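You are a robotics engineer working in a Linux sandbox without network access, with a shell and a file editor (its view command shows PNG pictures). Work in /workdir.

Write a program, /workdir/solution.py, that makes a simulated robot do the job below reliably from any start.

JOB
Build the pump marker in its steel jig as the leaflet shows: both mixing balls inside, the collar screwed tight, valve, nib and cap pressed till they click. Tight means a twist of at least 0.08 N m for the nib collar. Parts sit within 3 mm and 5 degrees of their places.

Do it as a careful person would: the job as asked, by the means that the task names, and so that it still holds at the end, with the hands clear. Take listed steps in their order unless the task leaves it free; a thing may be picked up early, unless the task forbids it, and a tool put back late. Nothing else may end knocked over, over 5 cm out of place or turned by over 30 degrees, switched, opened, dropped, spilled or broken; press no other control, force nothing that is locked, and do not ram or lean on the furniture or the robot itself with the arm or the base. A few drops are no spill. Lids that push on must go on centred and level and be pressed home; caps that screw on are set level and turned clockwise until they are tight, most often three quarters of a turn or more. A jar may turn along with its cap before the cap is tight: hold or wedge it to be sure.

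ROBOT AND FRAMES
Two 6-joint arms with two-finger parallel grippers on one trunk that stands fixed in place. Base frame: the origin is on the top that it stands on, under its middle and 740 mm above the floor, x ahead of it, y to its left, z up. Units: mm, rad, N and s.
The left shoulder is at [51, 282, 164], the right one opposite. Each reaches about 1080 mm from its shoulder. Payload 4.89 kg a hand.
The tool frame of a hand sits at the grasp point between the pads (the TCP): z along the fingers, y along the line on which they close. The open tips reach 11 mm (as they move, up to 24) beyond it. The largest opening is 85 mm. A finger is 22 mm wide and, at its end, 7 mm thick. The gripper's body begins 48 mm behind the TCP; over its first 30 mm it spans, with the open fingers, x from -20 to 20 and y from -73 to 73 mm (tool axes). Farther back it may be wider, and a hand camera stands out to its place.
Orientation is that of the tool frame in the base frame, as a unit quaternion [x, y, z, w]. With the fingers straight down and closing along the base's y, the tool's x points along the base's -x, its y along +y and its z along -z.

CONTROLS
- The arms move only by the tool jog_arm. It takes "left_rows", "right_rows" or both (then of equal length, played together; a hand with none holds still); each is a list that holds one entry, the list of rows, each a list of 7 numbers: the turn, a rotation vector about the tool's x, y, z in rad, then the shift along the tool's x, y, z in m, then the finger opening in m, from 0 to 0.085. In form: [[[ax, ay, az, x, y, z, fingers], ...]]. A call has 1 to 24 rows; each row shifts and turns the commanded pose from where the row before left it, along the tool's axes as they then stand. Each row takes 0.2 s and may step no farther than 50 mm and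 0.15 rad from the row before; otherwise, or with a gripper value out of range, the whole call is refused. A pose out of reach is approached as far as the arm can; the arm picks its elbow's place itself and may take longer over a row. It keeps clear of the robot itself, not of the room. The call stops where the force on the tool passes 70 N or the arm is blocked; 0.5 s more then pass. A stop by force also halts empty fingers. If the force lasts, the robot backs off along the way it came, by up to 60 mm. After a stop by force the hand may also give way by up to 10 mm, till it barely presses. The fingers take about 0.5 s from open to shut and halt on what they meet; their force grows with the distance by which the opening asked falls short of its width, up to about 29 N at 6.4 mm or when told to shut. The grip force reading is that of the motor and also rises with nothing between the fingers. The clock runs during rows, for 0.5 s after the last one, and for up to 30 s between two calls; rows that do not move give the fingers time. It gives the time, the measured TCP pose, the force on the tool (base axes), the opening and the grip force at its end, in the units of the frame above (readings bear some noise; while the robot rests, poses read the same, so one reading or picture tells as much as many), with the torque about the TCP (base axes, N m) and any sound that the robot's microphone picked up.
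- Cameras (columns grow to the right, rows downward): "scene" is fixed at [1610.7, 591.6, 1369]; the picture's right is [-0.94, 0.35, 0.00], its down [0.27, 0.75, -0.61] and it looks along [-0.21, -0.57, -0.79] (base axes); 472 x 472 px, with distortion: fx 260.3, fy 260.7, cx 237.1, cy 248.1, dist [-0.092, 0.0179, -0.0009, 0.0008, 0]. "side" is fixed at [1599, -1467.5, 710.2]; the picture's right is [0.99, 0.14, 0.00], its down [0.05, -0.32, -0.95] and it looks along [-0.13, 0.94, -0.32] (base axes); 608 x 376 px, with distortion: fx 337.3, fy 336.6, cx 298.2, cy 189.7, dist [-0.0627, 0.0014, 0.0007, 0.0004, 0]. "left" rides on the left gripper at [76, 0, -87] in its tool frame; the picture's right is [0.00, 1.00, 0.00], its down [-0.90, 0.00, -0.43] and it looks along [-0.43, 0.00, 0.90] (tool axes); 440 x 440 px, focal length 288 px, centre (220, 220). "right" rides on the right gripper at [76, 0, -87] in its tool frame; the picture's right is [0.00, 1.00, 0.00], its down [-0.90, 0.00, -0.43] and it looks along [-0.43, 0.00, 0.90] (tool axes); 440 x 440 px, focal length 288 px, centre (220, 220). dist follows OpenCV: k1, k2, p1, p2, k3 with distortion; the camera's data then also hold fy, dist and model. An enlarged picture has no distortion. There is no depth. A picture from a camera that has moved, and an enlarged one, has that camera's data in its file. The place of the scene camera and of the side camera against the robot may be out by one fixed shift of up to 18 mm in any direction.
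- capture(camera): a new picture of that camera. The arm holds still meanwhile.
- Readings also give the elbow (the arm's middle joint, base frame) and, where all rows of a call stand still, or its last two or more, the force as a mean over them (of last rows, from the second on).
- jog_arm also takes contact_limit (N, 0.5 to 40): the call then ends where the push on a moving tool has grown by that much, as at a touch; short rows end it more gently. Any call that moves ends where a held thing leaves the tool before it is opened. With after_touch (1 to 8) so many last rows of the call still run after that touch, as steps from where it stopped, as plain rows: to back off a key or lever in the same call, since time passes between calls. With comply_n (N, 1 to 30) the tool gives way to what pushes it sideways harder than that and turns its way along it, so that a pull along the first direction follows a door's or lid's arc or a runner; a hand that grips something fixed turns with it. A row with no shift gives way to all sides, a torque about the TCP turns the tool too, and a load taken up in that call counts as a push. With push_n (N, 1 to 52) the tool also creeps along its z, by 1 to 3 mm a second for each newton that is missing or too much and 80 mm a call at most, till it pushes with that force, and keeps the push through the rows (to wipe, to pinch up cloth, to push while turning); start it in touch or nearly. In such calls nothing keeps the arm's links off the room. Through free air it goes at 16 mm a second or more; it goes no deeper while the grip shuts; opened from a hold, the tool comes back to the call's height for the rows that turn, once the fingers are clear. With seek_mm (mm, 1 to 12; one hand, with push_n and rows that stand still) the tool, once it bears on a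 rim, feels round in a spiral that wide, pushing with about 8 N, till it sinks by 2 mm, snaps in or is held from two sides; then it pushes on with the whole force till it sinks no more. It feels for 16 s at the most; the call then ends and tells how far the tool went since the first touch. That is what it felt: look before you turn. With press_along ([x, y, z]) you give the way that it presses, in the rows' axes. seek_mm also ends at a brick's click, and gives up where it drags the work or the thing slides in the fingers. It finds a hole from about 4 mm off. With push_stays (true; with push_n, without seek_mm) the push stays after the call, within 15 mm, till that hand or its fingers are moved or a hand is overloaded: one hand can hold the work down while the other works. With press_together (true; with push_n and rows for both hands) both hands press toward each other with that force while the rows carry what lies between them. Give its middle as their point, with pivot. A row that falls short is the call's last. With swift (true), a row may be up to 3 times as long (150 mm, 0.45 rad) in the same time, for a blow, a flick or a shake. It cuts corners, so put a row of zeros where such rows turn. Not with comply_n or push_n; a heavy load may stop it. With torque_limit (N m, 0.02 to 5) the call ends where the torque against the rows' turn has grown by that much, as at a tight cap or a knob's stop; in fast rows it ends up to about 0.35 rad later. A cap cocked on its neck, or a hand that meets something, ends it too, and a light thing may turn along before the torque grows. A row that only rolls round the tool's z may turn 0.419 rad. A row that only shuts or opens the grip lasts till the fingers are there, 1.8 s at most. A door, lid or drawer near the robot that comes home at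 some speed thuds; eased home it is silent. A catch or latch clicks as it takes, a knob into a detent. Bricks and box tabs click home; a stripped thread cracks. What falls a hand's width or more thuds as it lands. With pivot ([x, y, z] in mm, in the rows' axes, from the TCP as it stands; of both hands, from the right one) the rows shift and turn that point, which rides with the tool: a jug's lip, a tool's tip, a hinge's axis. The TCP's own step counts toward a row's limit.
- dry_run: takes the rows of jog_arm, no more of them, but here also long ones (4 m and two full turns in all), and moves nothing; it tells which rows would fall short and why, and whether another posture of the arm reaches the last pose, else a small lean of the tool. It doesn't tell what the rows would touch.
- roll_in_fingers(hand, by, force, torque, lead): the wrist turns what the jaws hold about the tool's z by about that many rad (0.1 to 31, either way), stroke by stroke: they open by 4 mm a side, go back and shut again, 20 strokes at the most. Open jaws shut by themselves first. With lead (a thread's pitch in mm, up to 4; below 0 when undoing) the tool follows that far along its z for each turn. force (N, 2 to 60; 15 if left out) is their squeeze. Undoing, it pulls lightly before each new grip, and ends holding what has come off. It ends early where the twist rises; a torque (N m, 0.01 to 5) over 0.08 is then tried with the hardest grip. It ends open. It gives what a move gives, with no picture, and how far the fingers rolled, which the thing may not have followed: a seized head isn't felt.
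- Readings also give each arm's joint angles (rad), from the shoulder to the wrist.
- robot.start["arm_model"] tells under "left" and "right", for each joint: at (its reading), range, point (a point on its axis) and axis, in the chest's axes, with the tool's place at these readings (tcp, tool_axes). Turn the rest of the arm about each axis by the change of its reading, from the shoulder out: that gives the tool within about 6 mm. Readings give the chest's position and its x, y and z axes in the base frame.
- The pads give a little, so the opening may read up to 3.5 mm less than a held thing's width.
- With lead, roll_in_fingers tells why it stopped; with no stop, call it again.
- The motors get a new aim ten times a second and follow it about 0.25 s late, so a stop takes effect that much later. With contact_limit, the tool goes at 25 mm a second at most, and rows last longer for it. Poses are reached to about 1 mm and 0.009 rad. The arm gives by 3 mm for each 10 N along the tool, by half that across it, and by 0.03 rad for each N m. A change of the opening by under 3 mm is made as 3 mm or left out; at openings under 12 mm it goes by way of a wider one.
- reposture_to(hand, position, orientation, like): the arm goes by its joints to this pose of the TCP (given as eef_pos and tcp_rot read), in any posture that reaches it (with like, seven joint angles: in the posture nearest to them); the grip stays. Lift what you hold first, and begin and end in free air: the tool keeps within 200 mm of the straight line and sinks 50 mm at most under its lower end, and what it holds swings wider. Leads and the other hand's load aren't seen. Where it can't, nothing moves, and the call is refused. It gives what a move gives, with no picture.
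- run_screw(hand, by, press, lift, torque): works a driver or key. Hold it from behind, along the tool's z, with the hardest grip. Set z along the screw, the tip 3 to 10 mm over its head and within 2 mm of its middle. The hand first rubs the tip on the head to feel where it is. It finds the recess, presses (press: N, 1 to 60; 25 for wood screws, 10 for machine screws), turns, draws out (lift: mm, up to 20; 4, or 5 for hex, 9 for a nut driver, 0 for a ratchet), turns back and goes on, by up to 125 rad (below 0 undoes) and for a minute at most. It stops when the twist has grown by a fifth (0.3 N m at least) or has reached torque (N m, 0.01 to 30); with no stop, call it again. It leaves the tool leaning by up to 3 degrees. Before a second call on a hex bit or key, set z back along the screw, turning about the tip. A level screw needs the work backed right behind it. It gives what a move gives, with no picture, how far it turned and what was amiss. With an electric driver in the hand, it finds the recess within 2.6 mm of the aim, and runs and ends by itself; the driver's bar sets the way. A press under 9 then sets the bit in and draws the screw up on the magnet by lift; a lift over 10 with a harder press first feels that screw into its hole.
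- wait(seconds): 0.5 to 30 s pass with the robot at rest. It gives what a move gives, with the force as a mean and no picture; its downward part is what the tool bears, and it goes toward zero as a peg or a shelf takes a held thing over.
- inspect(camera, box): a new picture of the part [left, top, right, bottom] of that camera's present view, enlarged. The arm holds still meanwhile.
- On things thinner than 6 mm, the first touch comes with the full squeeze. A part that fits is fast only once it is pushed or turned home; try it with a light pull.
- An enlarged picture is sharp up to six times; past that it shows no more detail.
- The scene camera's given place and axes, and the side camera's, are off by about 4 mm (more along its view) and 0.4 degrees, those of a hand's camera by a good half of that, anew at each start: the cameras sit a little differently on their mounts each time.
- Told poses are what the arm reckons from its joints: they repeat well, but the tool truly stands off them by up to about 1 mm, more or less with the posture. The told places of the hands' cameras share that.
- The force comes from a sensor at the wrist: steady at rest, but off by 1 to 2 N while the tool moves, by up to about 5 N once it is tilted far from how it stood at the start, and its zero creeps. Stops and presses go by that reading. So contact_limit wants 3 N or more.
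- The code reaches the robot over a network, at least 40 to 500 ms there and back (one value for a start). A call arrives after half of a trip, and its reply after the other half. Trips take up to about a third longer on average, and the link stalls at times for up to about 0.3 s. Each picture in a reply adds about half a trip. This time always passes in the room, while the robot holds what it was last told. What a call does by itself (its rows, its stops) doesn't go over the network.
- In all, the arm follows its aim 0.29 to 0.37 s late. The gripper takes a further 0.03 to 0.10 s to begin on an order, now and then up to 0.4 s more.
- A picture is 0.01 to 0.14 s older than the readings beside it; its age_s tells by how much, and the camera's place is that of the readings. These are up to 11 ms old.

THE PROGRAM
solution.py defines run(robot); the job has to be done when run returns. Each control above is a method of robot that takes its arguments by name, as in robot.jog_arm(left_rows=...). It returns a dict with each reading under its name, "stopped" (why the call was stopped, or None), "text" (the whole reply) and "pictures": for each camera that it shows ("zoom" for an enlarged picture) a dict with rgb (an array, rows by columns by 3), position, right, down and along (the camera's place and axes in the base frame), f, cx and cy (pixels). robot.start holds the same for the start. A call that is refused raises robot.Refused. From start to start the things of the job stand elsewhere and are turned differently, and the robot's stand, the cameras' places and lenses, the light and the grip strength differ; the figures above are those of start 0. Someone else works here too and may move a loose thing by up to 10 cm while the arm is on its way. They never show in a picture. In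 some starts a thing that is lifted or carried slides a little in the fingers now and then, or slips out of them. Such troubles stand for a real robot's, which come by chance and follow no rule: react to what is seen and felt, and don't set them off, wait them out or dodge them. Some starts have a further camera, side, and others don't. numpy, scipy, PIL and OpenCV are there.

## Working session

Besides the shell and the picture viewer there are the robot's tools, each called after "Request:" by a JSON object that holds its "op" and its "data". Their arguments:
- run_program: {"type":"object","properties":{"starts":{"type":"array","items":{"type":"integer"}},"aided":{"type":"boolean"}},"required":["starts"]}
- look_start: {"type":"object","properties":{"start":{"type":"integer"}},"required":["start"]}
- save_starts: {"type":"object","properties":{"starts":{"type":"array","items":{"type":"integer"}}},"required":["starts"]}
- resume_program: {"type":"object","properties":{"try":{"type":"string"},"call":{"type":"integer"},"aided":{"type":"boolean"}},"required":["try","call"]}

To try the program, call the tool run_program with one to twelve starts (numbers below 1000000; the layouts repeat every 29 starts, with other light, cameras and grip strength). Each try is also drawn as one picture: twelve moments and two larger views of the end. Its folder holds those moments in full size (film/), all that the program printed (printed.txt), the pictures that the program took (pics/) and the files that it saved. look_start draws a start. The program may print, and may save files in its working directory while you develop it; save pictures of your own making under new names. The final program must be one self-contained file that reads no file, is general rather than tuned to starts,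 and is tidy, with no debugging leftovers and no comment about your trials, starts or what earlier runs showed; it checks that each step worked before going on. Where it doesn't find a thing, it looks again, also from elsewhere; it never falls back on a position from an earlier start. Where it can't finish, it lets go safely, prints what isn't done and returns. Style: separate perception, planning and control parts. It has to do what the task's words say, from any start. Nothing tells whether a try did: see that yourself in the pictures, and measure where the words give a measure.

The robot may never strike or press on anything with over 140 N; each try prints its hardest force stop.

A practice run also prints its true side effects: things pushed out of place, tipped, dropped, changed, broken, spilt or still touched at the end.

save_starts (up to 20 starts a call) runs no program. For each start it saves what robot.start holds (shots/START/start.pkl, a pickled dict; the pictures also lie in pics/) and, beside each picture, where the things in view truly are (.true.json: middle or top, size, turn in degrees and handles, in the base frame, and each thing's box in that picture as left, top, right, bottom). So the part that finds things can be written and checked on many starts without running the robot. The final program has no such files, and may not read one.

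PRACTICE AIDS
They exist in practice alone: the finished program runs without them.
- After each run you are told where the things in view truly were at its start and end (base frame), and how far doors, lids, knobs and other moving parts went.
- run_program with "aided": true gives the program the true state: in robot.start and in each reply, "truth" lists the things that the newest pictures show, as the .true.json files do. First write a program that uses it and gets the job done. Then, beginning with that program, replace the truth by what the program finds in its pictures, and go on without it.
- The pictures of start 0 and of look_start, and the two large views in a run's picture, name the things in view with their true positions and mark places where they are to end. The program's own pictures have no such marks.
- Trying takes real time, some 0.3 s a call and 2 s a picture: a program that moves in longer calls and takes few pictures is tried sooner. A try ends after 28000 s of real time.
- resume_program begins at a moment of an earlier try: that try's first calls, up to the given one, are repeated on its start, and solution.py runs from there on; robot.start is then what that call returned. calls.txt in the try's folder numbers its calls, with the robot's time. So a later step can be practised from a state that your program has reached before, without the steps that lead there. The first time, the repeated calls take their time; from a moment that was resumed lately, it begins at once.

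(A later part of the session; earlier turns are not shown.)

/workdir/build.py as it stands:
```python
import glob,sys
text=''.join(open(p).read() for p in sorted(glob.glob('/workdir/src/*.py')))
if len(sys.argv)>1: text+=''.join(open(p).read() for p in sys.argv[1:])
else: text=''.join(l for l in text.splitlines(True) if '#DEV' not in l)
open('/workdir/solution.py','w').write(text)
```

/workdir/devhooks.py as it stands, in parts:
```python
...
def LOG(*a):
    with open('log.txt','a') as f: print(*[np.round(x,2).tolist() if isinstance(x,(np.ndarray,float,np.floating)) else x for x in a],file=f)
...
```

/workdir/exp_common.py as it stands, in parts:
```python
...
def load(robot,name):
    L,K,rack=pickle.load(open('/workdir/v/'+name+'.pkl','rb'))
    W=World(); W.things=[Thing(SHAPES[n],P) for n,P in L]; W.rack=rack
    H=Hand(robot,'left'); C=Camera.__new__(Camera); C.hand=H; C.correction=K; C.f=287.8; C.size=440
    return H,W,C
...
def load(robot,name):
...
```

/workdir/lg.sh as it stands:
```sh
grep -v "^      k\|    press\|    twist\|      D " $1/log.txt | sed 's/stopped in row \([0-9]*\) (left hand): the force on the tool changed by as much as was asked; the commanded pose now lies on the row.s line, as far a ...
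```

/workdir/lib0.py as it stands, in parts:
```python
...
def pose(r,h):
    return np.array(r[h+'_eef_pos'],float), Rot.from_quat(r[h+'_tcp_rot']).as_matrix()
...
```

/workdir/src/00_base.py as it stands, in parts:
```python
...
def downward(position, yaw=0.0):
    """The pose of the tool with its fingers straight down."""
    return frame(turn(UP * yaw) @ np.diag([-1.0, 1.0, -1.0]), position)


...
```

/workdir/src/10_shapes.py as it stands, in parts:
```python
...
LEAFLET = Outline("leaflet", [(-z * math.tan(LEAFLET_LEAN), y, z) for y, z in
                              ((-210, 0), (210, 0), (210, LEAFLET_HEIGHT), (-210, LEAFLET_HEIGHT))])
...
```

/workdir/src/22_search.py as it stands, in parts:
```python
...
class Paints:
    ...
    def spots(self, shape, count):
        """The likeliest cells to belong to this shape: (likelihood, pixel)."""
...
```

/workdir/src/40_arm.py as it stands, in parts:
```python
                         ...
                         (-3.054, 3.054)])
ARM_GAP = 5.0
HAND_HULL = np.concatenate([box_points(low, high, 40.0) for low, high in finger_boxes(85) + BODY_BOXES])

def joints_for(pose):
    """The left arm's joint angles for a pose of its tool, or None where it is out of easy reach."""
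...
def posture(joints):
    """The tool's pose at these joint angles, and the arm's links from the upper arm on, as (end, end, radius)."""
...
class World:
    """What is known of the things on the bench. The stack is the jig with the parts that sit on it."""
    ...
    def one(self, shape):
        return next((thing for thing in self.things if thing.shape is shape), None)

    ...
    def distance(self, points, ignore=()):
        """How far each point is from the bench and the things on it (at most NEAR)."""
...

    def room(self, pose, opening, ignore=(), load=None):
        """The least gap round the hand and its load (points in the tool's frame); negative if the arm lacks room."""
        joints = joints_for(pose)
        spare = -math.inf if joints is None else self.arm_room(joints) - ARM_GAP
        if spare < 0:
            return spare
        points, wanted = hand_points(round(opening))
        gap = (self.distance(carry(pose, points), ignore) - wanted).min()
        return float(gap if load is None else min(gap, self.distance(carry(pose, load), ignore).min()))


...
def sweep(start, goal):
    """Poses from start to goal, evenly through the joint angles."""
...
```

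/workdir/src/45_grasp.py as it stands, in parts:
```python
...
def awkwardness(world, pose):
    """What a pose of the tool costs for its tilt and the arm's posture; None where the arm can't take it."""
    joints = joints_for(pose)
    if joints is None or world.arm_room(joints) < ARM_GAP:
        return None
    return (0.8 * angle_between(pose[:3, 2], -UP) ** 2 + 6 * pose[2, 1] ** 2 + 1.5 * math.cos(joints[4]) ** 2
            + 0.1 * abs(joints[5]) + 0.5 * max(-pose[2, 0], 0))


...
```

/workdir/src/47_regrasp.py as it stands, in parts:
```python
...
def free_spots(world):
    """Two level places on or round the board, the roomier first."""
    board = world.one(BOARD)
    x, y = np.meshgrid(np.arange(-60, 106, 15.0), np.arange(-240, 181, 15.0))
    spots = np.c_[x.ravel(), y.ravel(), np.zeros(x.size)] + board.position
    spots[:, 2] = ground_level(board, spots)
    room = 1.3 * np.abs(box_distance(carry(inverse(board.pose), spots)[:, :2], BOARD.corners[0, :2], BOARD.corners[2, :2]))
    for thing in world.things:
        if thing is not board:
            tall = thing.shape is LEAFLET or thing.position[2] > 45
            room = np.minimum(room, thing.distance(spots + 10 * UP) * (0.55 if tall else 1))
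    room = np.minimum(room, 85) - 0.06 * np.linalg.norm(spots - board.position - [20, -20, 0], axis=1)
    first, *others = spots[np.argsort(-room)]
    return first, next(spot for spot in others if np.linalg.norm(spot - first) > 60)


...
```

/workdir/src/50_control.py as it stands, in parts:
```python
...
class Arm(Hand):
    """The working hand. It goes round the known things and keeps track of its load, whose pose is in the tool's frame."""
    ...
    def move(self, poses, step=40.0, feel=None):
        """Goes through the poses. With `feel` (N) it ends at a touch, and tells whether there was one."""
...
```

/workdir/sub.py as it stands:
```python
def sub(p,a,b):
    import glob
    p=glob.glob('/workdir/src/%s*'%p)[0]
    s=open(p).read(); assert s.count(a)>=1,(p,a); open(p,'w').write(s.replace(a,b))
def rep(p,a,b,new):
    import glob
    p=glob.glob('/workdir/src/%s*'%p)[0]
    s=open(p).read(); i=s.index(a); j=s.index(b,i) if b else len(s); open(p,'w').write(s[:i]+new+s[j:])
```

```bash
cd /workdir && cat src/10_shapes.py
```

```text
# ======================================================================================================
# Models of the things
# ======================================================================================================

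class Lathe:
    """A round or six-sided solid about z. Its profile (r, z) runs outwards, up, and back inwards.

    Each point of the profile makes a rim, save the `plain` ones; `smooth` ones show only against the background.
    """

    CELL = 0.1
    RIM = 3.0

    def __init__(self, profile, six_sided=False, plain=(), smooth=()):
        self.profile = np.array(profile, float)
        self.six_sided, self.smooth = six_sided, smooth
        self.rims = [point for i, point in enumerate(self.profile) if point[0] > 0 and i not in plain + smooth]
        self.low = self.profile[:, 1].min() - self.RIM
        size = (self.profile.max(axis=0) + self.RIM - [0, self.low]) / self.CELL
        solid = np.zeros((int(size[1]) + 1, int(size[0]) + 1), np.uint8)
        cv2.fillPoly(solid, [np.round((self.profile - [0, self.low]) / self.CELL).astype(np.int32)], 1)
        self.depth = (ndimage.distance_transform_edt(solid) * self.CELL).astype(np.float32)

    def radius_of(self, points):
        x, y = np.abs(points[..., 0]), np.abs(points[..., 1])
        return np.maximum(x, 0.5 * x + 0.8660254 * y) if self.six_sided else np.hypot(x, y)

    def contains(self, points):
        rows = np.clip((points[..., 2] - self.low) / self.CELL + 0.5, 0, self.depth.shape[0] - 1).astype(int)
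        columns = np.minimum(self.radius_of(points) / self.CELL + 0.5, self.depth.shape[1] - 1).astype(int)
        return self.depth[rows, columns] > 2.5 * self.CELL

    def corners(self, r, z, count=24):
        if self.six_sided:
            count, r = 6, r / 0.8660254
        angles = (np.arange(count) + 0.5) * 2 * math.pi / count
        return np.c_[r * np.cos(angles), r * np.sin(angles), np.full(count, z)]

    def ring(self, r, z, gap):
        """Points and tangents round the solid at one point of its profile."""
        if self.six_sided:
            ends = self.corners(r, z)
            return join(line_samples(a, b, gap) for a, b in zip(ends, np.roll(ends, -1, axis=0)))
        points = self.corners(r, z, max(8, int(2 * math.pi * r / gap)))
        return points, np.c_[-points[:, 1], points[:, 0], np.zeros(len(points))] / r

    def flanks(self, eye, gap):
        """Points and tangents of the other edges: a hexagon's corners, or where a round wall turns away."""
        lines = []
        for i in self.smooth:
            points, tangents = self.ring(*self.profile[i], gap)
            out, up = ((eye - points) * unit(points * [1, 1, 0])).sum(axis=1), eye[2] - points[:, 2]
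            (r0, z0), (r1, z1) = np.diff(self.profile[i - 1:i + 2], axis=0)
            turning = (z0 * out - r0 * up) * (z1 * out - r1 * up) < 0
            lines.append((points[turning], tangents[turning]))
        for (r0, z0), (r1, z1) in zip(self.profile[:-1], self.profile[1:]):
            if math.hypot(r1 - r0, z1 - z0) < 0.7 * gap or z0 == z1 or max(r0, r1) <= 0:
                continue
            if self.six_sided:
                lines += [line_samples(a, b, gap) for a, b in zip(self.corners(r0, z0), self.corners(r1, z1))]
            elif z1 > z0:
                cosine = (r0 + (r1 - r0) * (eye[2] - z0) / (z1 - z0)) / max(math.hypot(eye[0], eye[1]), 1e-6)
                for side in (-1, 1) if abs(cosine) < 1 else ():
                    out = heading(bearing(eye) + side * math.acos(cosine))
                    lines.append(line_samples(out * r0 + UP * z0, out * r1 + UP * z1, gap))
        return lines


def line_samples(a, b, gap):
    count = max(1, int(np.linalg.norm(b - a) / gap))
    return a + np.outer((np.arange(count) + 0.5) / count, b - a), np.tile(unit(b - a), (count, 1))


def join(pieces):
    return tuple(np.concatenate(column) for column in zip(*pieces))


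class Shape:
    """A thing made of lathes. Its frame is at its middle, with z up as it sits in the finished marker.

    `bands` give its outside coarsely, from the foot upwards, as (from z, to z, radius, paint). `holds` are the
    walls that the fingers may take, as (from z, to z, radius). `rests` are the tilts in degrees at which it can
    lie or stand by itself, `leans` those at which it may be propped against something.
    """

    def __init__(self, name, lathes, bands, holds=(), rests=(0,), leans=()):
        self.name, self.bands, self.holds = name, bands, holds
        self.rests, self.leans = list(np.radians(rests)), list(np.radians(leans))
        self.length = max(lathe.profile[:, 1].max() for lathe in lathes)
        self.radius = max(lathe.profile[:, 0].max() / (0.8660254 if lathe.six_sided else 1) for lathe in lathes)
        self.reach = math.hypot(self.length / 2, self.radius)
        self.lathes = lathes
        self.six_sided = any(lathe.six_sided for lathe in lathes)
        self.foot = UP * self.length / 2
        self.warp = np.eye(3)
        self._rims = {}
        steps = np.cumsum(np.minimum(0.4 * 1.15 ** np.arange(120), 2.0))
        self._steps = steps[steps < 2 * self.reach].astype(np.float32)
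        self.band_corners = [(np.vstack([lathes[0 if i == 0 else -1].corners(radius, z, 16) for z in (low, high)])
                              - self.foot, paint) for i, (low, high, radius, paint) in enumerate(bands)]
        self.coarse_skin = self.skin(6.0)[0]

    def squeezed(self, across, width):
        """The shape as the fingers hold it if it is soft: narrowed to this width along the direction `across`."""
        other = copy.copy(self)
        other.warp = np.eye(3) - (1 - width / (2 * self.radius)) * np.outer(across, across)
        return other

    def contains(self, points):
        return np.any([lathe.contains(points + self.foot) for lathe in self.lathes], axis=0)

    def distance(self, points):
        """Signed distance of points from the bands."""
        z = points[..., 2] + self.length / 2
        nearest = np.inf
        for i, (low, high, radius, _) in enumerate(self.bands):
            out = self.lathes[0 if i == 0 else -1].radius_of(points) - radius
            up = np.maximum(low - z, z - high)
            nearest = np.minimum(nearest, np.hypot(np.maximum(out, 0), np.maximum(up, 0))
                                 + np.minimum(np.maximum(out, up), 0))
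        return nearest

    def skin(self, gap=4.0):
        """Points on the outside of the bands, with the index of each point's band."""
        return join((ring, np.full(len(ring), i))
                    for i, (low, high, radius, _) in enumerate(self.bands)
                    for z in np.linspace(low, high, 2 + int((high - low) / gap))
                    for ring in [self.lathes[0 if i == 0 else -1].ring(radius, z, gap)[0] - self.foot])

    def hides(self, points, eye):
        """Which of the points the thing itself hides from the eye (both in the thing's frame)."""
        rays = points[:, None] + unit(eye - points)[:, None] * self._steps[None, :, None]
        return self.contains(rays).any(axis=1)

    def edges(self, eye, gap):
        """Points and tangents of the edges that the eye sees, about `gap` apart."""
        gap, eye = 1.25 ** round(math.log(gap, 1.25)), np.linalg.solve(self.warp, eye)
        if gap not in self._rims:
            self._rims[gap] = join(lathe.ring(r, z, gap) for lathe in self.lathes for r, z in lathe.rims)
        points, tangents = join([self._rims[gap]] + [line for lathe in self.lathes
                                                     for line in lathe.flanks(eye + self.foot, gap)])
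        points = points - self.foot
        seen = ~self.hides(points, eye)
        return points[seen] @ self.warp, tangents[seen] @ self.warp


class Sphere(Shape):
    def __init__(self, name, radius):
        angles = np.linspace(0, math.pi, 25)
        super().__init__(name, [Lathe(np.c_[radius * np.sin(angles), radius * (1 - np.cos(angles))])],
                         [(0, 2 * radius, radius, "steel")], holds=[(radius - 0.3, radius + 0.3, radius)])
        self.reach = radius
        self.band_corners = [(self.skin(3.0)[0], "steel")]

    def distance(self, points):
        return np.linalg.norm(points, axis=-1) - self.radius

    def skin(self, gap=4.0):
        points = unit(box_points([-self.radius] * 3, [self.radius] * 3, gap)) * self.radius
        return np.vstack([points, -UP * self.radius]), np.zeros(len(points) + 1, int)

    def edges(self, eye, gap):
        points, tangents = self.lathes[0].ring(self.radius, 0.0, gap)
        facing = aligning(UP, unit(eye))
        return points @ facing.T, tangents @ facing.T


class Outline:
    """A flat thing that is known by the border of one face."""

    def __init__(self, name, corners):
        self.name = name
        self.corners = np.array(corners, float)
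        self.reach = float(np.linalg.norm(self.corners, axis=1).max())

    def edges(self, eye, gap):
        return join(line_samples(a, b, gap) for a, b in zip(self.corners, np.roll(self.corners, -1, axis=0)))


JIG = Shape("jig", [Lathe([(0, 0), (45, 0), (45, 29), (44, 30), (16.85, 30), (14.85, 28), (14.85, 6), (0, 6)],
                          six_sided=True)], [(0, 30, 45, "steel")])
BARREL = Shape("barrel", [
    Lathe([(0, 0), (13.4, 0), (14.45, 1), (14.45, 25.6), (0, 25.6)], six_sided=True, plain=(1,)),
    Lathe([(0, 25), (14.15, 25), (14.15, 25.6), (14.15, 39.8), (14.15, 42), (14.15, 45.6), (14.15, 76.1), (14.15, 85),
           (12.2, 85), (12.2, 99), (10.1, 99), (9.4, 98), (9.4, 25.3), (0, 25.3)], plain=(1, 8, 11, 12))],
    [(0, 25.6, 14.45, "black"), (25.6, 39.8, 14.15, "white"), (39.8, 47, 14.15, "pink"), (47, 76.1, 14.15, "black"),
     (76.1, 85, 14.15, "white"), (85, 99, 12.5, "white")], holds=[(26.5, 85, 14.15)], rests=(0, 90), leans=(65,))
BALL = Sphere("ball", 6.0)
VALVE = Shape("valve", [Lathe([(0, 0), (7.9, 0), (9.05, 1.4), (9.05, 12.2), (12.1, 12.2), (12.1, 14.3), (7.45, 14.3),
                               (7.45, 22.4), (6.1, 22.4), (6.1, 16.5), (2, 16.5), (2, 21), (0, 21)], plain=(2, 9, 10))],
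              [(0, 12.2, 9.05, "blue"), (12.2, 14.3, 12.1, "blue"), (14.3, 22.4, 7.45, "blue")],
              holds=[(1.4, 12.2, 9.05), (12.2, 14.3, 12.1), (14.3, 22.4, 7.45)], rests=(0, 74, 118, 180))
COLLAR = Shape("collar", [Lathe([(13.7, 0), (15.5, 0), (15.85, 0.5), (15.85, 16.7), (15.85, 19.2), (11.35, 19.2),
                                 (11.35, 45), (9.2, 45), (8.3, 44), (8.3, 16.5), (13, 16.5), (13, 1), (13.7, 0)],
                                plain=(2, 8, 9, 10, 11, 12))],
               [(0, 19.2, 15.85, "black"), (19.2, 45, 11.35, "black")],
               holds=[(0.5, 19.2, 15.85), (19.2, 45, 11.35)], rests=(0, 100, 180))
NIB = Shape("nib", [Lathe([(0, 0), (7, 0), (8, 0.9), (8, 27.2), (7.3, 29.7), (5.3, 31.4), (2.4, 32), (0, 32)],
                          smooth=(3, 4, 5, 6))],
            [(0, 28, 8, "white"), (28, 32, 7.3, "white")], holds=[(1, 27, 8)], rests=(0, 90))
CAP = Shape("cap", [Lathe([(13, 0), (15.4, 0), (15.4, 47.2), (14.6, 48), (0, 48), (0, 46), (11.6, 46), (11.6, 1.4),
                           (13, 0)], plain=(6, 8))], [(0, 48, 15.4, "pink")], holds=[(0, 47, 15.4)], rests=(0, 90, 180))

BOARD_TOP = 8.0
BOARD = Outline("board", [(x, y, BOARD_TOP) for x, y in ((-75, -100), (75, -100), (75, 100), (-75, 100))])
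RING = Shape("ring", [Lathe([(0, 0), (5, 0), (5, 7), (0, 7)])], [(0, 7, 5, "black")])
RING_PLACES = [(44.0, -65.0, BOARD_TOP + 3.5), (44.0, -22.5, BOARD_TOP + 3.5)]
LEAFLET_LEAN = 0.5
LEAFLET_HEIGHT, LEAFLET_DEPTH = 265.0, 193.0
LEAFLET = Outline("leaflet", [(-z * math.tan(LEAFLET_LEAN), y, z) for y, z in
                              ((-210, 0), (210, 0), (210, LEAFLET_HEIGHT), (-210, LEAFLET_HEIGHT))])


# The hand, in the tool's frame.
CAMERA_MOUNT = frame(turn([0, -0.445, 0]) @ turn(UP * math.pi / 2), (76.0, 0.0, -87.0))
PAD_HALF_WIDTH, PAD_LENGTH = 11.0, 37.5


def tip_depth(opening):
    """How far the fingertips reach beyond the TCP."""
    return 24 - 57.15 + math.sqrt(57.15 ** 2 - (opening / 2 - 6.2) ** 2)


def finger_boxes(opening):
    tip, half = tip_depth(opening), opening / 2
    one = [((-PAD_HALF_WIDTH, half, tip - PAD_LENGTH), (PAD_HALF_WIDTH, half + 7, tip)),
           ((-7.5, half + 7, tip - PAD_LENGTH), (7.5, half + 14, tip - 7)),
           ((-15, half, tip - 50), (15, half + 21, tip - PAD_LENGTH)),
           ((-18, max(half - 8, min(half, 9)), -48), (18, min(half + 43, 75), tip - 45))]
    return one + [((low[0], -high[1], low[2]), (high[0], -low[1], high[2])) for low, high in one]


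BODY_BOXES = [((-20, -73, -103), (20, 73, -48)), ((-38, -38, -160), (38, 38, -100)),
              ((-56, -22, -125), (-30, 22, -84)), ((60, -15, -120), (100, 15, -84)), ((37, -6, -130), (75, 6, -105))]
WRIST_BOX = ((-55, -55, -300), (55, 55, -150))
OTHER_HAND = Outline("right hand", [(0, 0, -300), (100, 75, 0)])


@dataclass(eq=False)
class Thing:
    shape: object
    pose: np.ndarray
    score: float = 0.0

    @property
    def position(self):
        return self.pose[:3, 3]

    @property
    def axis(self):
        return self.pose[:3, 2]

    @property
    def foot(self):
        return carry(self.pose, -self.shape.foot)

    @property
    def top(self):
        return carry(self.pose, self.shape.foot)

    def distance(self, points):
        """Signed distance of points (base frame) from the thing."""
        local = carry(inverse(self.pose), points)
        if self.shape is BOARD:
            return box_distance(local, BOARD.corners[0] - 30 * UP, BOARD.corners[2])
        if self.shape is OTHER_HAND:
            return np.min([box_distance(local, *box) for box in finger_boxes(85) + BODY_BOXES + [WRIST_BOX]], axis=0)
        if self.shape is LEAFLET:
            face = local @ [math.cos(LEAFLET_LEAN), 0, math.sin(LEAFLET_LEAN)]
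            back = (local + [LEAFLET_DEPTH, 0, 0]) @ [-0.985, 0, 0.175]
            tent = np.maximum.reduce([face, back, local[..., 2] - LEAFLET_HEIGHT])
            walls = np.maximum(tent, np.minimum(-tent - 8, local[..., 2] - 2))
            return box_distance(np.stack([walls, local[..., 1]], axis=-1), (-np.inf, -211), (0, 211))
        return self.shape.distance(local)
```

```bash
cd /workdir && ls shots | head -80 | tr '\n' ' '; cat > t18.py <<'E'
import json,glob
for s in range(29):
    seen={}
    for f in glob.glob(f'shots/{s}/pics/*.true.json')+glob.glob(f'shots/{s}/*.true.json'):
        d=json.load(open(f))
        d=d if isinstance(d,list) else d.get('things',d)
        for t in d:
            seen[t['name']]=t
    l=seen.get('pump marker leaflet'); j=seen.get('steel marker jig'); b=seen.get('marker parts board')
    print(s,[(k['centre'] if 'centre' in k else k.get('middle'),k.get('turn')) for k in (l,j,b) if k])
E
python3 t18.py; bash lg.sh runs/047_start24 160 | grep -v "fit \|others\|track\|line" | head -60
```

```text
0 1 10 11 12 13 14 15 16 17 18 19 2 20 21 22 23 24 25 26 27 28 29 3 30 31 32 33 34 35 36 37 38 39 4 40 41 42 43 44 45 46 47 48 49 5 50 51 52 53 54 55 56 57 58 59 6 60 61 62 63 64 65 66 67 68 7 8 9 0 [([483.0, -121.0, 15.0], None), ([456.0, 140.0, 8.0], None)]
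1 [([446.0, 65.0, 15.0], None), ([440.0, 235.0, 8.0], None)]
2 [([203.0, -80.0, 133.0], None), ([397.0, -116.0, 15.0], None), ([448.0, 141.0, 8.0], None)]
3 [([209.0, -56.0, 133.0], None), ([477.0, 4.0, 15.0], None), ([440.0, 235.0, 8.0], None)]
4 [([241.0, -26.0, 133.0], None), ([423.0, -56.0, 15.0], None), ([490.0, 135.0, 8.0], None)]
5 [([261.0, -40.0, 133.0], None), ([522.0, -71.0, 15.0], None), ([490.0, 135.0, 8.0], None)]
6 [([253.0, -122.0, 133.0], None), ([535.0, -46.0, 15.0], None), ([525.0, 150.0, 8.0], None)]
7 [([248.0, -108.0, 133.0], None), ([547.0, -68.0, 15.0], None), ([490.0, 185.0, 8.0], None)]
8 [([206.0, -43.0, 133.0], None), ([489.0, -88.0, 15.0], None), ([440.0, 135.0, 8.0], None)]
9 [([239.0, -102.0, 133.0], None), ([423.0, -92.0, 15.0], None), ([491.0, 137.0, 8.0], None)]
10 [([258.0, -42.0, 133.0], None), ([507.0, -55.0, 15.0], None), ([483.0, 173.0, 8.0], None)]
11 [([248.0, -82.0, 133.0], None), ([529.0, -88.0, 15.0], None), ([490.0, 135.0, 8.0], None)]
12 [([204.0, -112.0, 133.0], None), ([394.0, -78.0, 15.0], None), ([439.0, 127.0, 8.0], None)]
13 [([192.0, -67.0, 133.0], None), ([484.0, -75.0, 15.0], None), ([454.0, 128.0, 8.0], None)]
14 [([191.0, -78.0, 133.0], None), ([458.0, -47.0, 15.0], None), ([440.0, 135.0, 8.0], None)]
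15 [([189.0, -85.0, 133.0], None), ([477.0, -107.0, 15.0], None), ([436.0, 147.0, 8.0], None)]
16 [([304.0, -25.0, 133.0], None), ([510.0, -99.0, 15.0], None), ([546.0, 122.0, 8.0], None)]
17 [([193.0, -79.0, 133.0], None), ([391.0, -99.0, 15.0], None), ([451.0, 141.0, 8.0], None)]
18 [([291.0, -35.0, 133.0], None), ([566.0, -129.0, 15.0], None), ([540.0, 135.0, 8.0], None)]
19 [([252.0, -27.0, 133.0], None), ([430.0, -45.0, 15.0], None), ([490.0, 185.0, 8.0], None)]
20 [([193.0, -54.0, 133.0], None), ([383.0, -110.0, 15.0], None), ([451.0, 128.0, 8.0], None)]
21 [([305.0, -11.0, 133.0], None), ([534.0, -42.0, 15.0], None), ([540.0, 135.0, 8.0], None)]
22 [([193.0, -32.0, 133.0], None), ([475.0, 27.0, 15.0], None), ([440.0, 185.0, 8.0], None)]
23 [([215.0, 7.0, 133.0], None), ([395.0, -19.0, 15.0], None), ([440.0, 185.0, 8.0], None)]
24 [([194.0, 41.0, 133.0], None), ([443.0, 1.0, 15.0], None), ([440.0, 235.0, 8.0], None)]
25 [([297.0, -24.0, 133.0], None), ([484.0, -115.0, 15.0], None), ([540.0, 135.0, 8.0], None)]
26 [([241.0, 5.0, 133.0], None), ([518.0, -62.0, 15.0], None), ([490.0, 185.0, 8.0], None)]
27 [([305.0, -16.0, 133.0], None), ([495.0, -71.0, 15.0], None), ([528.0, 165.0, 8.0], None)]
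28 [([198.0, -2.0, 133.0], None), ([384.0, -82.0, 15.0], None), ([440.0, 185.0, 8.0], None)]
 survey 9 [('board', [439.0, 237.0, 0.0], 0.78), ('leaflet', [289.0, 41.0, 0.0], 0.92), ('jig', [442.0, 3.0, 15.0], 0.0), ('barrel', [370.0, 173.0, 58.0], 0.45)
 calib 6 [-1.5, 0.41, 2.42] [-1.06, -0.91, 1.6] [443.19, 1.34, 15.0] 0.61
 survey 9 [('board', [440.0, 235.0, 0.0], 0.83), ('leaflet', [291.0, 39.0, 0.0], 0.92), ('jig', [443.0, 1.0, 15.0], 0.0), ('barrel', [372.0, 172.0, 58.0], 0.44)
STEP barrel in the jig 44.0 69
 close barrel 3 [371.59, 171.51, 57.51] -> [371.17, 171.51, 57.65] [-0.0, -0.0, 1.0] 0.65 0.65
  take barrel [371.13, 171.42, 93.61] [0.0, 0.0, -1.0] [-0.97, 0.25, -0.0] 28.3 46.3 False
  watch [-3.25, -0.98, -3.1] 0.34 0.54
   down False [-0.4, -0.16, 5.91] [-0.3, 0.4, 1.3] [([443.0, 1.0, 56.0], 0, 'est', [442.5, 1.2, 55.4])]
  top barrel [0.41, 0.04, 5.91] [-0.09, -0.09] 0.57 [([443.0, 1.0, 56.0], 0, 'est', [443.5, 1.3, 55.4])]
STEP first ball in the barrel 116.8 165
 close ball 3 [526.89, 316.73, 6.0] -> [526.49, 318.1, 5.86] [0.0, -0.0, 1.0] 0.64 0.64
  take ball [530.49, 318.1, 27.0] [-0.0, 0.0, -1.0] [-1.0, 0.0, 0.0] 12.0 30.0 False
  watch [0.22, -0.25, -0.8] 0.01 0.47
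   down False [0.18, 0.07, 103.91] [-0.2, 1.2, 0.7] [([351.0, 274.0, 6.0], 0, 'est', [443.3, 1.4, 109.9]), ([444.0, 1.0, 110.0], 1, 'est', [443.3, 1.4, 109.9])]
    ! None ['heard: thud'] [443.1, -3.5, 130.6] [-0.4, 0.6, 0.4] 30.0
   glints [1.840000033378601] [1.07]
  ball heard: thud 1
STEP second ball in the barrel 171.8 217
 close ball 3 [351.79, 272.31, 6.0] -> [351.19, 274.44, 5.86] [-0.0, 0.0, 1.0] 0.64 0.64
  take ball [350.19, 274.44, 27.0] [0.0, -0.0, -1.0] [-1.0, 0.0, -0.0] 12.0 30.0 False
  watch [-0.03, -0.09, -0.02] 0.01 0.48
   down False [-0.13, -0.3, 104.24] [0.0, 0.6, 0.0] [([444.0, 1.0, 110.0], 1, 'est', [443.3, 1.0, 110.2])]
    ! None ['heard: thud'] [443.3, 1.5, 130.7] [-0.4, 0.7, -0.3] 30.0
   glints [1.8200000524520874, 1.9500000476837158] [4.12, 4.52]
  ball heard: thud 2
STEP valve pressed in 225.1 272
 close valve 3 [428.86, 348.08, 11.2] -> [428.8, 347.96, 10.99] [-0.0, 0.0, 1.0] 0.62 0.31
  take valve [428.72, 348.04, 40.02] [0.0, -0.0, -1.0] [-0.97, -0.26, -0.0] 14.9 32.9 False
  watch [-0.16, 0.03, -0.27] 0.03 0.48
    ! touch [] [443.0, -0.3, 142.0] [0.9, 0.2, -0.6] 14.8
   down True [0.4, -0.65, 101.95] [0.9, 0.2, -0.6] [([444.0, 1.0, 113.0], 0, 'est', [443.6, 1.0, 113.2])]
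   pushed 101.46 [0.8, 0.4, 0.3]
  top valve [-0.03, 0.13, 101.12] [-0.85, -0.22] 0.6 [([443.0, 1.0, 112.0], 1, 'est', [443.0, 1.5, 112.3])]
    ! touch [] [442.7, 1.8, 147.4] [1.2, 0.9, 0.8] 0.0
    ! None ['heard: snap'] [442.9, 1.0, 140.0] [-0.4, 1.8, 13.5] 0.0
  pressed 93.24 92.8 heard: snap 15.1
STEP collar screwed tight 298.7 373
 close collar 3 [491.74, 195.74, 23.09] -> [491.45, 195.92, 23.33] [-0.99, -0.0, -0.17] 0.61 0.38
  take collar [495.86, 195.94, 42.46] [0.42, 0.0, -0.91] [-0.91, -0.0, -0.42] 31.7 49.7 False
  watch [0.03, 0.13, 0.57] 0.02 0.53
    ! touch [] [448.8, 18.6, 112.0] [3.7, 2.7, 5.0] 31.2
   down True [0.11, -0.08, 98.04] [3.7, 2.7, 5.0] [([444.0, 1.0, 120.0], 1, 'est', [443.3, 0.9, 120.5])]
  top collar [-0.45, -0.07, 97.85] [-0.03, 0.04] 0.58 [([443.0, 1.0, 120.0], 0, 'est', [442.6, 1.5, 120.4])]
   rolled 6.0 False [442.3, 0.7, 142.4] [-0.5, 1.1, 0.3] [-0.14, -0.08, -0.02]
   rolled 6.0 False [441.2, 0.7, 139.4] [0.7, 0.7, 0.3] [-0.1, 0.09, -0.01]
    ! the twist at the wrist rose to the torque asked for [] [441.5, 0.7, 139.3] [-0.5, 0.5, 0.0] 34.4
   rolled 0.31 True [441.5, 0.7, 139.3] [-0.5, 0.5, 0.0] [-0.05, -0.08, 0.0]
  top collar [-0.16, -0.05, 91.97] [-0.14, 0.12] 0.59 [([443.0, 1.0, 114.0], 0, 'est', [443.0, 1.5, 114.5])]
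STEP nib pressed in 455.7 597
 close nib 3 [527.9, 265.38, 8.35] -> [527.69, 265.31, 8.06] [-0.03, -1.0, 0.0] 0.88 0.28
  take nib [533.69, 265.19, 25.65] [-0.0, -0.0, -1.0] [-1.0, 0.03, 0.0] 32.0 50.0 False
  lay [470.19, 400.02, 27.16] [0.23, 0.23, -0.95]
 close nib 3 [470.71, 399.97, 8.0] -> [471.37, 401.33, 7.98] [0.71, -0.7, 0.01] 0.74 0.32
  take nib [484.28, 388.64, 27.33] [-0.18, 0.18, -0.97] [0.69, -0.68, -0.25] 16 34 False
  watch [-0.16, -0.13, -0.15] 0.06 0.52
TROUBLE the nib sits badly in the fingers [('jig', [443.0, 1.0, 15.0], 0), ('barrel', [443.0, 1.0, 56.0], 0), ('ball', [440.0, -3.0, 22.0], 146), ('collar', [44
  lay [458.34, 387.82, 27.59] [0.16, 0.16, -0.97]
    ! touch [] [458.9, 387.0, 27.5] [0.5, 1.0, 0.5] 13.2
    lag 2.58 0.01 [0.5, 1.1, 0.1]
  watch [-3.34, -1.13, -3.75] 0.31 0.53
```

```bash
cd /workdir && cat > exp12.py <<'E'


def run(robot):
    world=World(); arm=Arm(robot,world)
    j=joints_for(downward((520,120,380)))
    arm.move(sweep(arm.aim,posture(j)[0]))
    for s in np.arange(-0.15,1.05,0.06):
        j[0]=-s
        arm.move([posture(j)[0]],step=15)
        r=robot.capture(camera="scene")
        T=[(t['centre'],t.get('turn_deg',t.get('yaw'))) for t in r.get('truth',[]) if 'leaflet' in t['name']]
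        LOG(s,arm.reply['left_joint angles'][:2],T,[t for t in r.get('truth',[]) if 'leaflet' in t['name']] if s<-0.1 else '')
E
python3 build.py devhooks.py exp12.py
```

```text
(no output)
```

Request:
{"op": "run_program", "data": {"starts": [24,28], "aided": true}}

```text
start 24: the program crashed; ended at 26 s after 29 calls; force stops 0; side effects: none; picture: runs/051_start24/film.png
truly, at the start (base frame, mm): steel marker jig middle [443.0, 1.0, 15.0], turned -152.0 degrees; marker barrel middle [371.0, 171.0, 58.0], turned 1.0 degrees; mixing ball middle [351.0, 274.0, 6.0], turned -138.0 degrees; mixing ball middle [526.0, 318.0, 6.0], turned 172.0 degrees; pump valve middle [428.0, 348.0, 11.0], turned 4.0 degrees; nib collar middle [491.0, 196.0, 23.0], turned 88.0 degrees; felt nib middle [527.0, 265.0, 8.0], turned -91.0 degrees; pump marker cap middle [404.0, 289.0, 24.0], turned 16.0 degrees; marker parts board middle [440.0, 235.0, 8.0], turned 90.0 degrees; pump marker leaflet middle [194.0, 41.0, 133.0], turned 88.0 degrees
truly, at the end (base frame, mm): steel marker jig middle [443.0, 1.0, 15.0], turned -152.0 degrees; marker barrel middle [371.0, 171.0, 58.0], turned 1.0 degrees; mixing ball middle [351.0, 274.0, 6.0], turned -138.0 degrees; mixing ball middle [526.0, 318.0, 6.0], turned 172.0 degrees; pump valve middle [428.0, 348.0, 11.0], turned 4.0 degrees; nib collar middle [491.0, 196.0, 23.0], turned 88.0 degrees; felt nib middle [527.0, 265.0, 8.0], turned -91.0 degrees; pump marker cap middle [404.0, 289.0, 24.0], turned 16.0 degrees; pump marker leaflet middle [218.0, 48.0, 133.0], turned 82.0 degrees; marker parts board middle [440.0, 235.0, 8.0], turned 90.0 degrees
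Traceback (most recent call last):
  File "solution.py", line 2395, in run
    arm.move([posture(j)[0]],step=15)
    ~~~~~~~~^^^^^^^^^^^^^^^^^^^^^^^^^
  File "solution.py", line 1710, in move
    raise Trouble(f"the arm stopped: {stopped}")
<run_path>.Trouble: the arm stopped: stopped in row 3 (left hand): the arm was blocked (upper arm on something outside); the commanded pose is now the measured one

start 28: the program crashed; ended at 24 s after 23 calls; force stops 0; side effects: browser leaf1 is still touched; picture: runs/051_start28/film.png
truly, at the start (base frame, mm): steel marker jig middle [384.0, -82.0, 15.0], turned -155.0 degrees; marker barrel middle [323.0, 77.0, 34.0], turned -73.0 degrees; mixing ball middle [506.0, 285.0, 14.0], turned -19.0 degrees; pump valve middle [455.0, 103.0, 19.0], turned 58.0 degrees; nib collar middle [401.0, 201.0, 23.0], turned -137.0 degrees; felt nib middle [455.0, 142.0, 16.0], turned -125.0 degrees; pump marker cap middle [400.0, 250.0, 32.0], turned 90.0 degrees; marker parts board middle [440.0, 185.0, 8.0], turned 90.0 degrees; pump marker leaflet middle [198.0, -2.0, 133.0], turned 89.0 degrees
truly, at the end (base frame, mm): steel marker jig middle [384.0, -82.0, 15.0], turned -155.0 degrees; marker barrel middle [323.0, 77.0, 34.0], turned -73.0 degrees; mixing ball middle [506.0, 285.0, 14.0], turned -19.0 degrees; pump valve middle [455.0, 103.0, 19.0], turned 58.0 degrees; nib collar middle [401.0, 201.0, 23.0], turned -137.0 degrees; felt nib middle [455.0, 142.0, 16.0], turned -125.0 degrees; pump marker cap middle [400.0, 250.0, 32.0], turned 90.0 degrees; pump marker leaflet middle [198.0, -2.0, 133.0], turned 89.0 degrees; marker parts board middle [440.0, 185.0, 8.0], turned 90.0 degrees
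Traceback (most recent call last):
  File "solution.py", line 2395, in run
    arm.move([posture(j)[0]],step=15)
    ~~~~~~~~^^^^^^^^^^^^^^^^^^^^^^^^^
  File "solution.py", line 1710, in move
    raise Trouble(f"the arm stopped: {stopped}")
<run_path>.Trouble: the arm stopped: stopped in row 3 (left hand): the arm was blocked (forearm on something outside); the commanded pose is now the measured one
```

```bash
cd /workdir && cat runs/051_start24/log.txt runs/051_start28/log.txt | cut -c1-300
```

```text
-0.15 [0.15, 0.101] [([194.0, 41.0, 133.0], 88.0)] [{'name': 'pump marker leaflet', 'centre': [194.0, 41.0, 133.0], 'size': [420.0, 193.0, 265.0], 'yaw': 88.0, 'tilt': 0, 'foot_top_z': [0.0, 265.0]}]
-0.09 [0.089, 0.099] [([194.0, 41.0, 133.0], 88.0)] 
-0.03 [0.028, 0.101] [([194.0, 41.0, 133.0], 88.0)] 
0.03 [-0.031, 0.099] [([194.0, 41.0, 133.0], 88.0)] 
0.09 [-0.093, 0.099] [([194.0, 41.0, 133.0], 88.0)] 
0.15 [-0.148, 0.099] [([194.0, 41.0, 133.0], 88.0)] 
0.21 [-0.211, 0.099] [([197.0, 42.0, 133.0], 88.0)] 
0.27 [-0.269, 0.098] [([200.0, 43.0, 133.0], 87.0)] 
0.33 [-0.332, 0.099] [([205.0, 45.0, 133.0], 86.0)] 
0.39 [-0.389, 0.099] [([208.0, 46.0, 133.0], 85.0)] 
0.45 [-0.452, 0.099] [([212.0, 47.0, 133.0], 84.0)] 
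0.51 [-0.513, 0.099] [([215.0, 47.0, 133.0], 83.0)] 
    lag 2.52 0.01 [-0.3, 0.9, -0.4]
0.57 [-0.565, 0.098] [([218.0, 48.0, 133.0], 82.0)] 
    ! stopped in row 3 (left hand): the arm was blocked (upper arm on something outside); the commanded pose is now the measured one [] [589.7, 586.6, 380.3] [0.2, 1.0, -0.5] 85.2
-0.15 [0.15, 0.099] [([198.0, -2.0, 133.0], 89.0)] [{'name': 'pump marker leaflet', 'centre': [198.0, -2.0, 133.0], 'size': [420.0, 193.0, 265.0], 'yaw': 89.0, 'tilt': 0, 'foot_top_z': [0.0, 265.0]}]
-0.09 [0.089, 0.099] [([198.0, -2.0, 133.0], 89.0)] 
-0.03 [0.028, 0.099] [([198.0, -2.0, 133.0], 89.0)] 
0.03 [-0.031, 0.099] [([198.0, -2.0, 133.0], 89.0)] 
0.09 [-0.091, 0.098] [([198.0, -2.0, 133.0], 89.0)] 
0.15 [-0.15, 0.098] [([198.0, -2.0, 133.0], 89.0)] 
0.21 [-0.209, 0.099] [([198.0, -2.0, 133.0], 89.0)] 
0.27 [-0.269, 0.098] [([198.0, -2.0, 133.0], 89.0)] 
0.33 [-0.33, 0.096] [([198.0, -2.0, 133.0], 89.0)] 
0.39 [-0.391, 0.098] [([198.0, -2.0, 133.0], 89.0)] 
    ! stopped in row 3 (left hand): the arm was blocked (forearm on something outside); the commanded pose is now the measured one [] [605.0, 514.4, 379.8] [-0.3, 0.3, -0.1] 85.1
```

```bash
cd /workdir && cat > p.py <<'E'
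from sub import *
sub('40','''    def room(self, pose, opening, ignore=(), load=None):
''','''    def brushes_leaflet(self, pose):
        """Whether the bulge of the arm's shoulder comes to touch the leaflet at this pose of the tool."""
        joints, leaflet = joints_for(pose), self.one(LEAFLET)
        if joints is None or leaflet is None:
            return False
        shoulder = posture(joints)[1][0][0]
        return bool(leaflet.distance(shoulder) < SHOULDER_RADIUS + ARM_GAP)

    def room(self, pose, opening, ignore=(), load=None):
''')
sub('40','''ARM_GAP = 5.0
''','''SHOULDER_RADIUS = 60.0
ARM_GAP = 5.0
''')
sub('45','''+ 0.1 * abs(joints[5]) + 0.5 * max(-pose[2, 0], 0))''','''+ 0.1 * abs(joints[5]) + 0.5 * max(-pose[2, 0], 0) + 4 * world.brushes_leaflet(pose))''')
sub('47','''    first, *others = spots[np.argsort(-room)]
''','''    room -= [30 * world.brushes_leaflet(downward(spot + [0, 30, 0])) for spot in spots]
    first, *others = spots[np.argsort(-room)]
''')
E
python3 p.py && python3 build.py devhooks.py && cat par.sh t7.py && time bash par.sh t7.py
```

```text
export OMP_NUM_THREADS=1; python3 $1 $(seq 116 130) > v/o1.txt 2>&1 &  python3 $1 $(seq 131 144) > v/o2.txt 2>&1; wait; cat v/o1.txt v/o2.txt
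exec(open('dev.py').read())
cv2.setNumThreads(1); SHAPES['ring']=RING
STEPS=[(BARREL,6,8),(BALL,101,6),(BALL,101,6),(VALVE,100.5,1.5),(COLLAR,97.6,3),(NIB,122,3),(CAP,111.5,8)]
FINAL={BARREL:6,VALVE:92.8,COLLAR:91.5,NIB:120.8,CAP:110.5}
def world(s):
    W=World(); W.things=[Thing(SHAPES[n],p) for n,p in pickle.load(open('v/f%d.pkl'%s,'rb'))]
    if s==125: W.things.append(Thing(BALL,shift(246,184,6)))
    if s==144: W.things.append(Thing(BALL,shift(191,232,6)))
    for t in W.things:
        if isinstance(t.shape,Shape) and t.shape is not RING:
            sk=carry(t.pose,t.shape.skin(1.5)[0]); t.pose=raised(t.pose,np.clip((ground_level(W.one(BOARD),sk)-sk[:,2]).max(),-2,2))

    W.things.append(Thing(OTHER_HAND,watching(W.one(JIG).position+UP*110))); return W
if __name__=='__main__':
  for s in [int(a) for a in sys.argv[1:]]:
    W=world(s); jig=W.one(JIG); out=str(s); t0=time.time()
    for S,foot,early in STEPS:
        part=W.one(S); goal=Goal(jig.pose@shift(z=foot+S.length/2-15),early)
        m=plan_grasp(W,part,[goal])
        for k in range(3):
            if m is not None or S is BALL: break
            t1=time.time(); rg=plan_regrasp(W,part,[goal])
            if rg is None: break
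            r=plan_release(W,S,inverse(rg[0].pose)@part.pose,rg[0].width,[rg[1]],[part]); part.pose=rg[1].pose
            out+=' |RE %.0f/%.0f t%.0f az%.0f %s %.0fs'%(math.degrees(angle_between(rg[0].pose[:3,2],-UP)),math.degrees(angle_between(r.pose[:3,2],-UP)),math.degrees(angle_between(part.axis,UP)),math.degrees(bearing(part.axis)),(part.position-W.one(BOARD).position).round(),time.time()-t1)
            m=plan_grasp(W,part,[goal])
        if m is None: out+=' |%s NONE t%.0f %s'%(S.name[:3],math.degrees(angle_between(part.axis,UP)),part.position.round())
        else:
            r=plan_release(W,S,inverse(m.pose)@part.pose,m.width,[goal],[part])
            out+=' |%s %.0f/%.0f'%(S.name[:3],math.degrees(angle_between(m.pose[:3,2],-UP)),math.degrees(angle_between(r.pose[:3,2],-UP)))
        W.things.remove(part)
        if S is not BALL: W.things.append(Thing(S,jig.pose@shift(z=FINAL[S]+S.length/2-15)))
    print(out,'%.0fs'%(time.time()-t0),flush=True)
116 |bar 0/0 |bal 0/0 |bal 0/0 |val 0/0 |col 55/45 |nib 0/90 |cap 30/60 32s
117 |bar 0/0 |bal 0/0 |bal 0/0 |val 0/0 |col 39/60 |nib 16/75 |cap 45/45 26s
118 |bar 7/75 |bal 0/0 |bal 0/0 |RE 13/31 t74 az0 [ 105. -165.   12.] 8s |val 29/45 |col 24/75 |nib 0/90 |cap 16/75 39s
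119 |bar 0/0 |bal 15/15 |bal 0/0 |val 0/0 |col 25/75 |nib 20/90 |cap 30/60 29s
120 |RE 15/15 t90 az0 [  90. -165.   14.] 5s |bar 30/60 |bal 0/0 |bal 0/0 |RE 43/1 t74 az0 [ 90. 165.  12.] 5s |val 59/15 |col 17/90 |nib 0/90 |cap 15/75 45s
121 |bar 22/75 |bal 0/0 |bal 0/0 |val 0/0 |col 40/60 |RE 0/0 t90 az0 [ 90. 165.   8.] 7s |nib 60/30 |cap 37/75 40s
122 |bar 0/0 |bal 0/0 |bal 0/0 |val 0/0 |col 39/60 |nib 60/30 |cap 21/75 27s
123 |bar 0/0 |bal 0/0 |bal 15/15 |val 0/0 |col 33/75 |nib 43/30 |cap 45/45 33s
124 |RE 1/1 t90 az0 [ 30. 165.  14.] 4s |bar 45/45 |bal 0/0 |bal 0/0 |val 15/15 |col 39/60 |RE 17/30 t90 az0 [ 30. 165.   8.] 6s |nib 60/30 |cap 15/75 39s
125 |bar 0/0 |bal 0/0 |bal 0/0 |RE 60/46 t74 az-90 [ 105. -180.   12.] 18s |val 29/45 |col 38/45 |nib 0/90 |cap 15/75 47s
126 |bar 46/45 |bal 0/0 |bal 0/0 |val 0/0 |col 28/75 |nib 0/90 |cap 45/45 36s
127 |bar 0/0 |bal 0/0 |bal 0/0 |val 0/0 |col 40/60 |nib 0/90 |RE 3/15 t90 az0 [ 15. 165.  15.] 7s |cap 60/30 43s
128 |bar 0/0 |bal 0/0 |bal 0/0 |val 0/0 |col 40/60 |nib 1/90 |cap 34/45 32s
129 |bar 34/60 |bal 0/0 |bal 0/0 |val 0/0 |col 24/75 |nib 0/90 |cap 15/75 30s
130 |bar 0/0 |bal 0/0 |bal 0/0 |val 0/0 |col 25/75 |nib 0/90 |cap 11/90 29s
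131 |bar 0/0 |bal 0/0 |bal 0/0 |val 59/15 |col 25/75 |nib 59/30 |cap 30/60 29s
132 |bar 0/0 |bal 0/0 |bal 0/0 |val 0/0 |col 23/90 |nib 0/90 |cap 59/30 24s
133 |bar 0/0 |bal 0/0 |bal 0/0 |val 0/0 |col 40/60 |nib 15/75 |cap 60/30 31s
134 |RE 1/0 t90 az0 [ 30. 165.  14.] 5s |bar 60/30 |bal 0/0 |bal 0/0 |val 0/0 |col 29/75 |nib 15/75 |cap 33/60 39s
135 |bar 0/0 |bal 0/0 |bal 0/0 |val 0/0 |col 29/75 |nib 60/30 |cap 30/60 34s
136 |bar 0/0 |bal 0/0 |bal 0/0 |val 0/0 |col 40/60 |nib 0/90 |cap 33/45 37s
137 |bar 0/0 |bal 0/0 |bal 0/0 |val 0/0 |col 25/75 |nib 47/15 |cap 45/45 38s
138 |bar 21/75 |bal 0/0 |bal 0/0 |val 0/0 |col 39/60 |nib 0/90 |cap 15/75 19s
139 |bar 0/0 |bal 0/0 |bal 0/0 |val 0/0 |col 39/60 |nib 10/60 |cap 30/60 33s
140 |bar 0/0 |bal 0/0 |bal 15/15 |val 15/15 |col 24/75 |RE 1/2 t90 az0 [-30. -30.  16.] 6s |nib 15/75 |cap 45/45 36s
141 |bar 31/60 |bal 15/15 |bal 0/0 |val 0/0 |col 40/60 |nib 1/90 |cap 16/75 33s
142 |bar 0/0 |bal 0/0 |bal 0/0 |val 0/0 |col 23/60 |nib 15/75 |cap 30/60 39s
143 |bar 0/0 |bal 0/0 |bal 60/60 |val 0/0 |RE 3/20 t100 az0 [ 105. -150.   15.] 10s |col 25/75 |nib 60/30 |cap 15/75 45s
144 |bar 5/60 |bal 0/0 |bal NONE t0 [191. 232.   6.] |val 0/0 |RE 16/5 t100 az0 [  90. -165.   15.] 13s |col 25/75 |nib 0/90 |cap 15/15 50s
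real	8m48.612s
user	16m40.702s
sys	0m0.330s
```

```bash
cd /workdir && cp -r src bak/src_052 && python3 build.py devhooks.py
```

```text
(no output)
```

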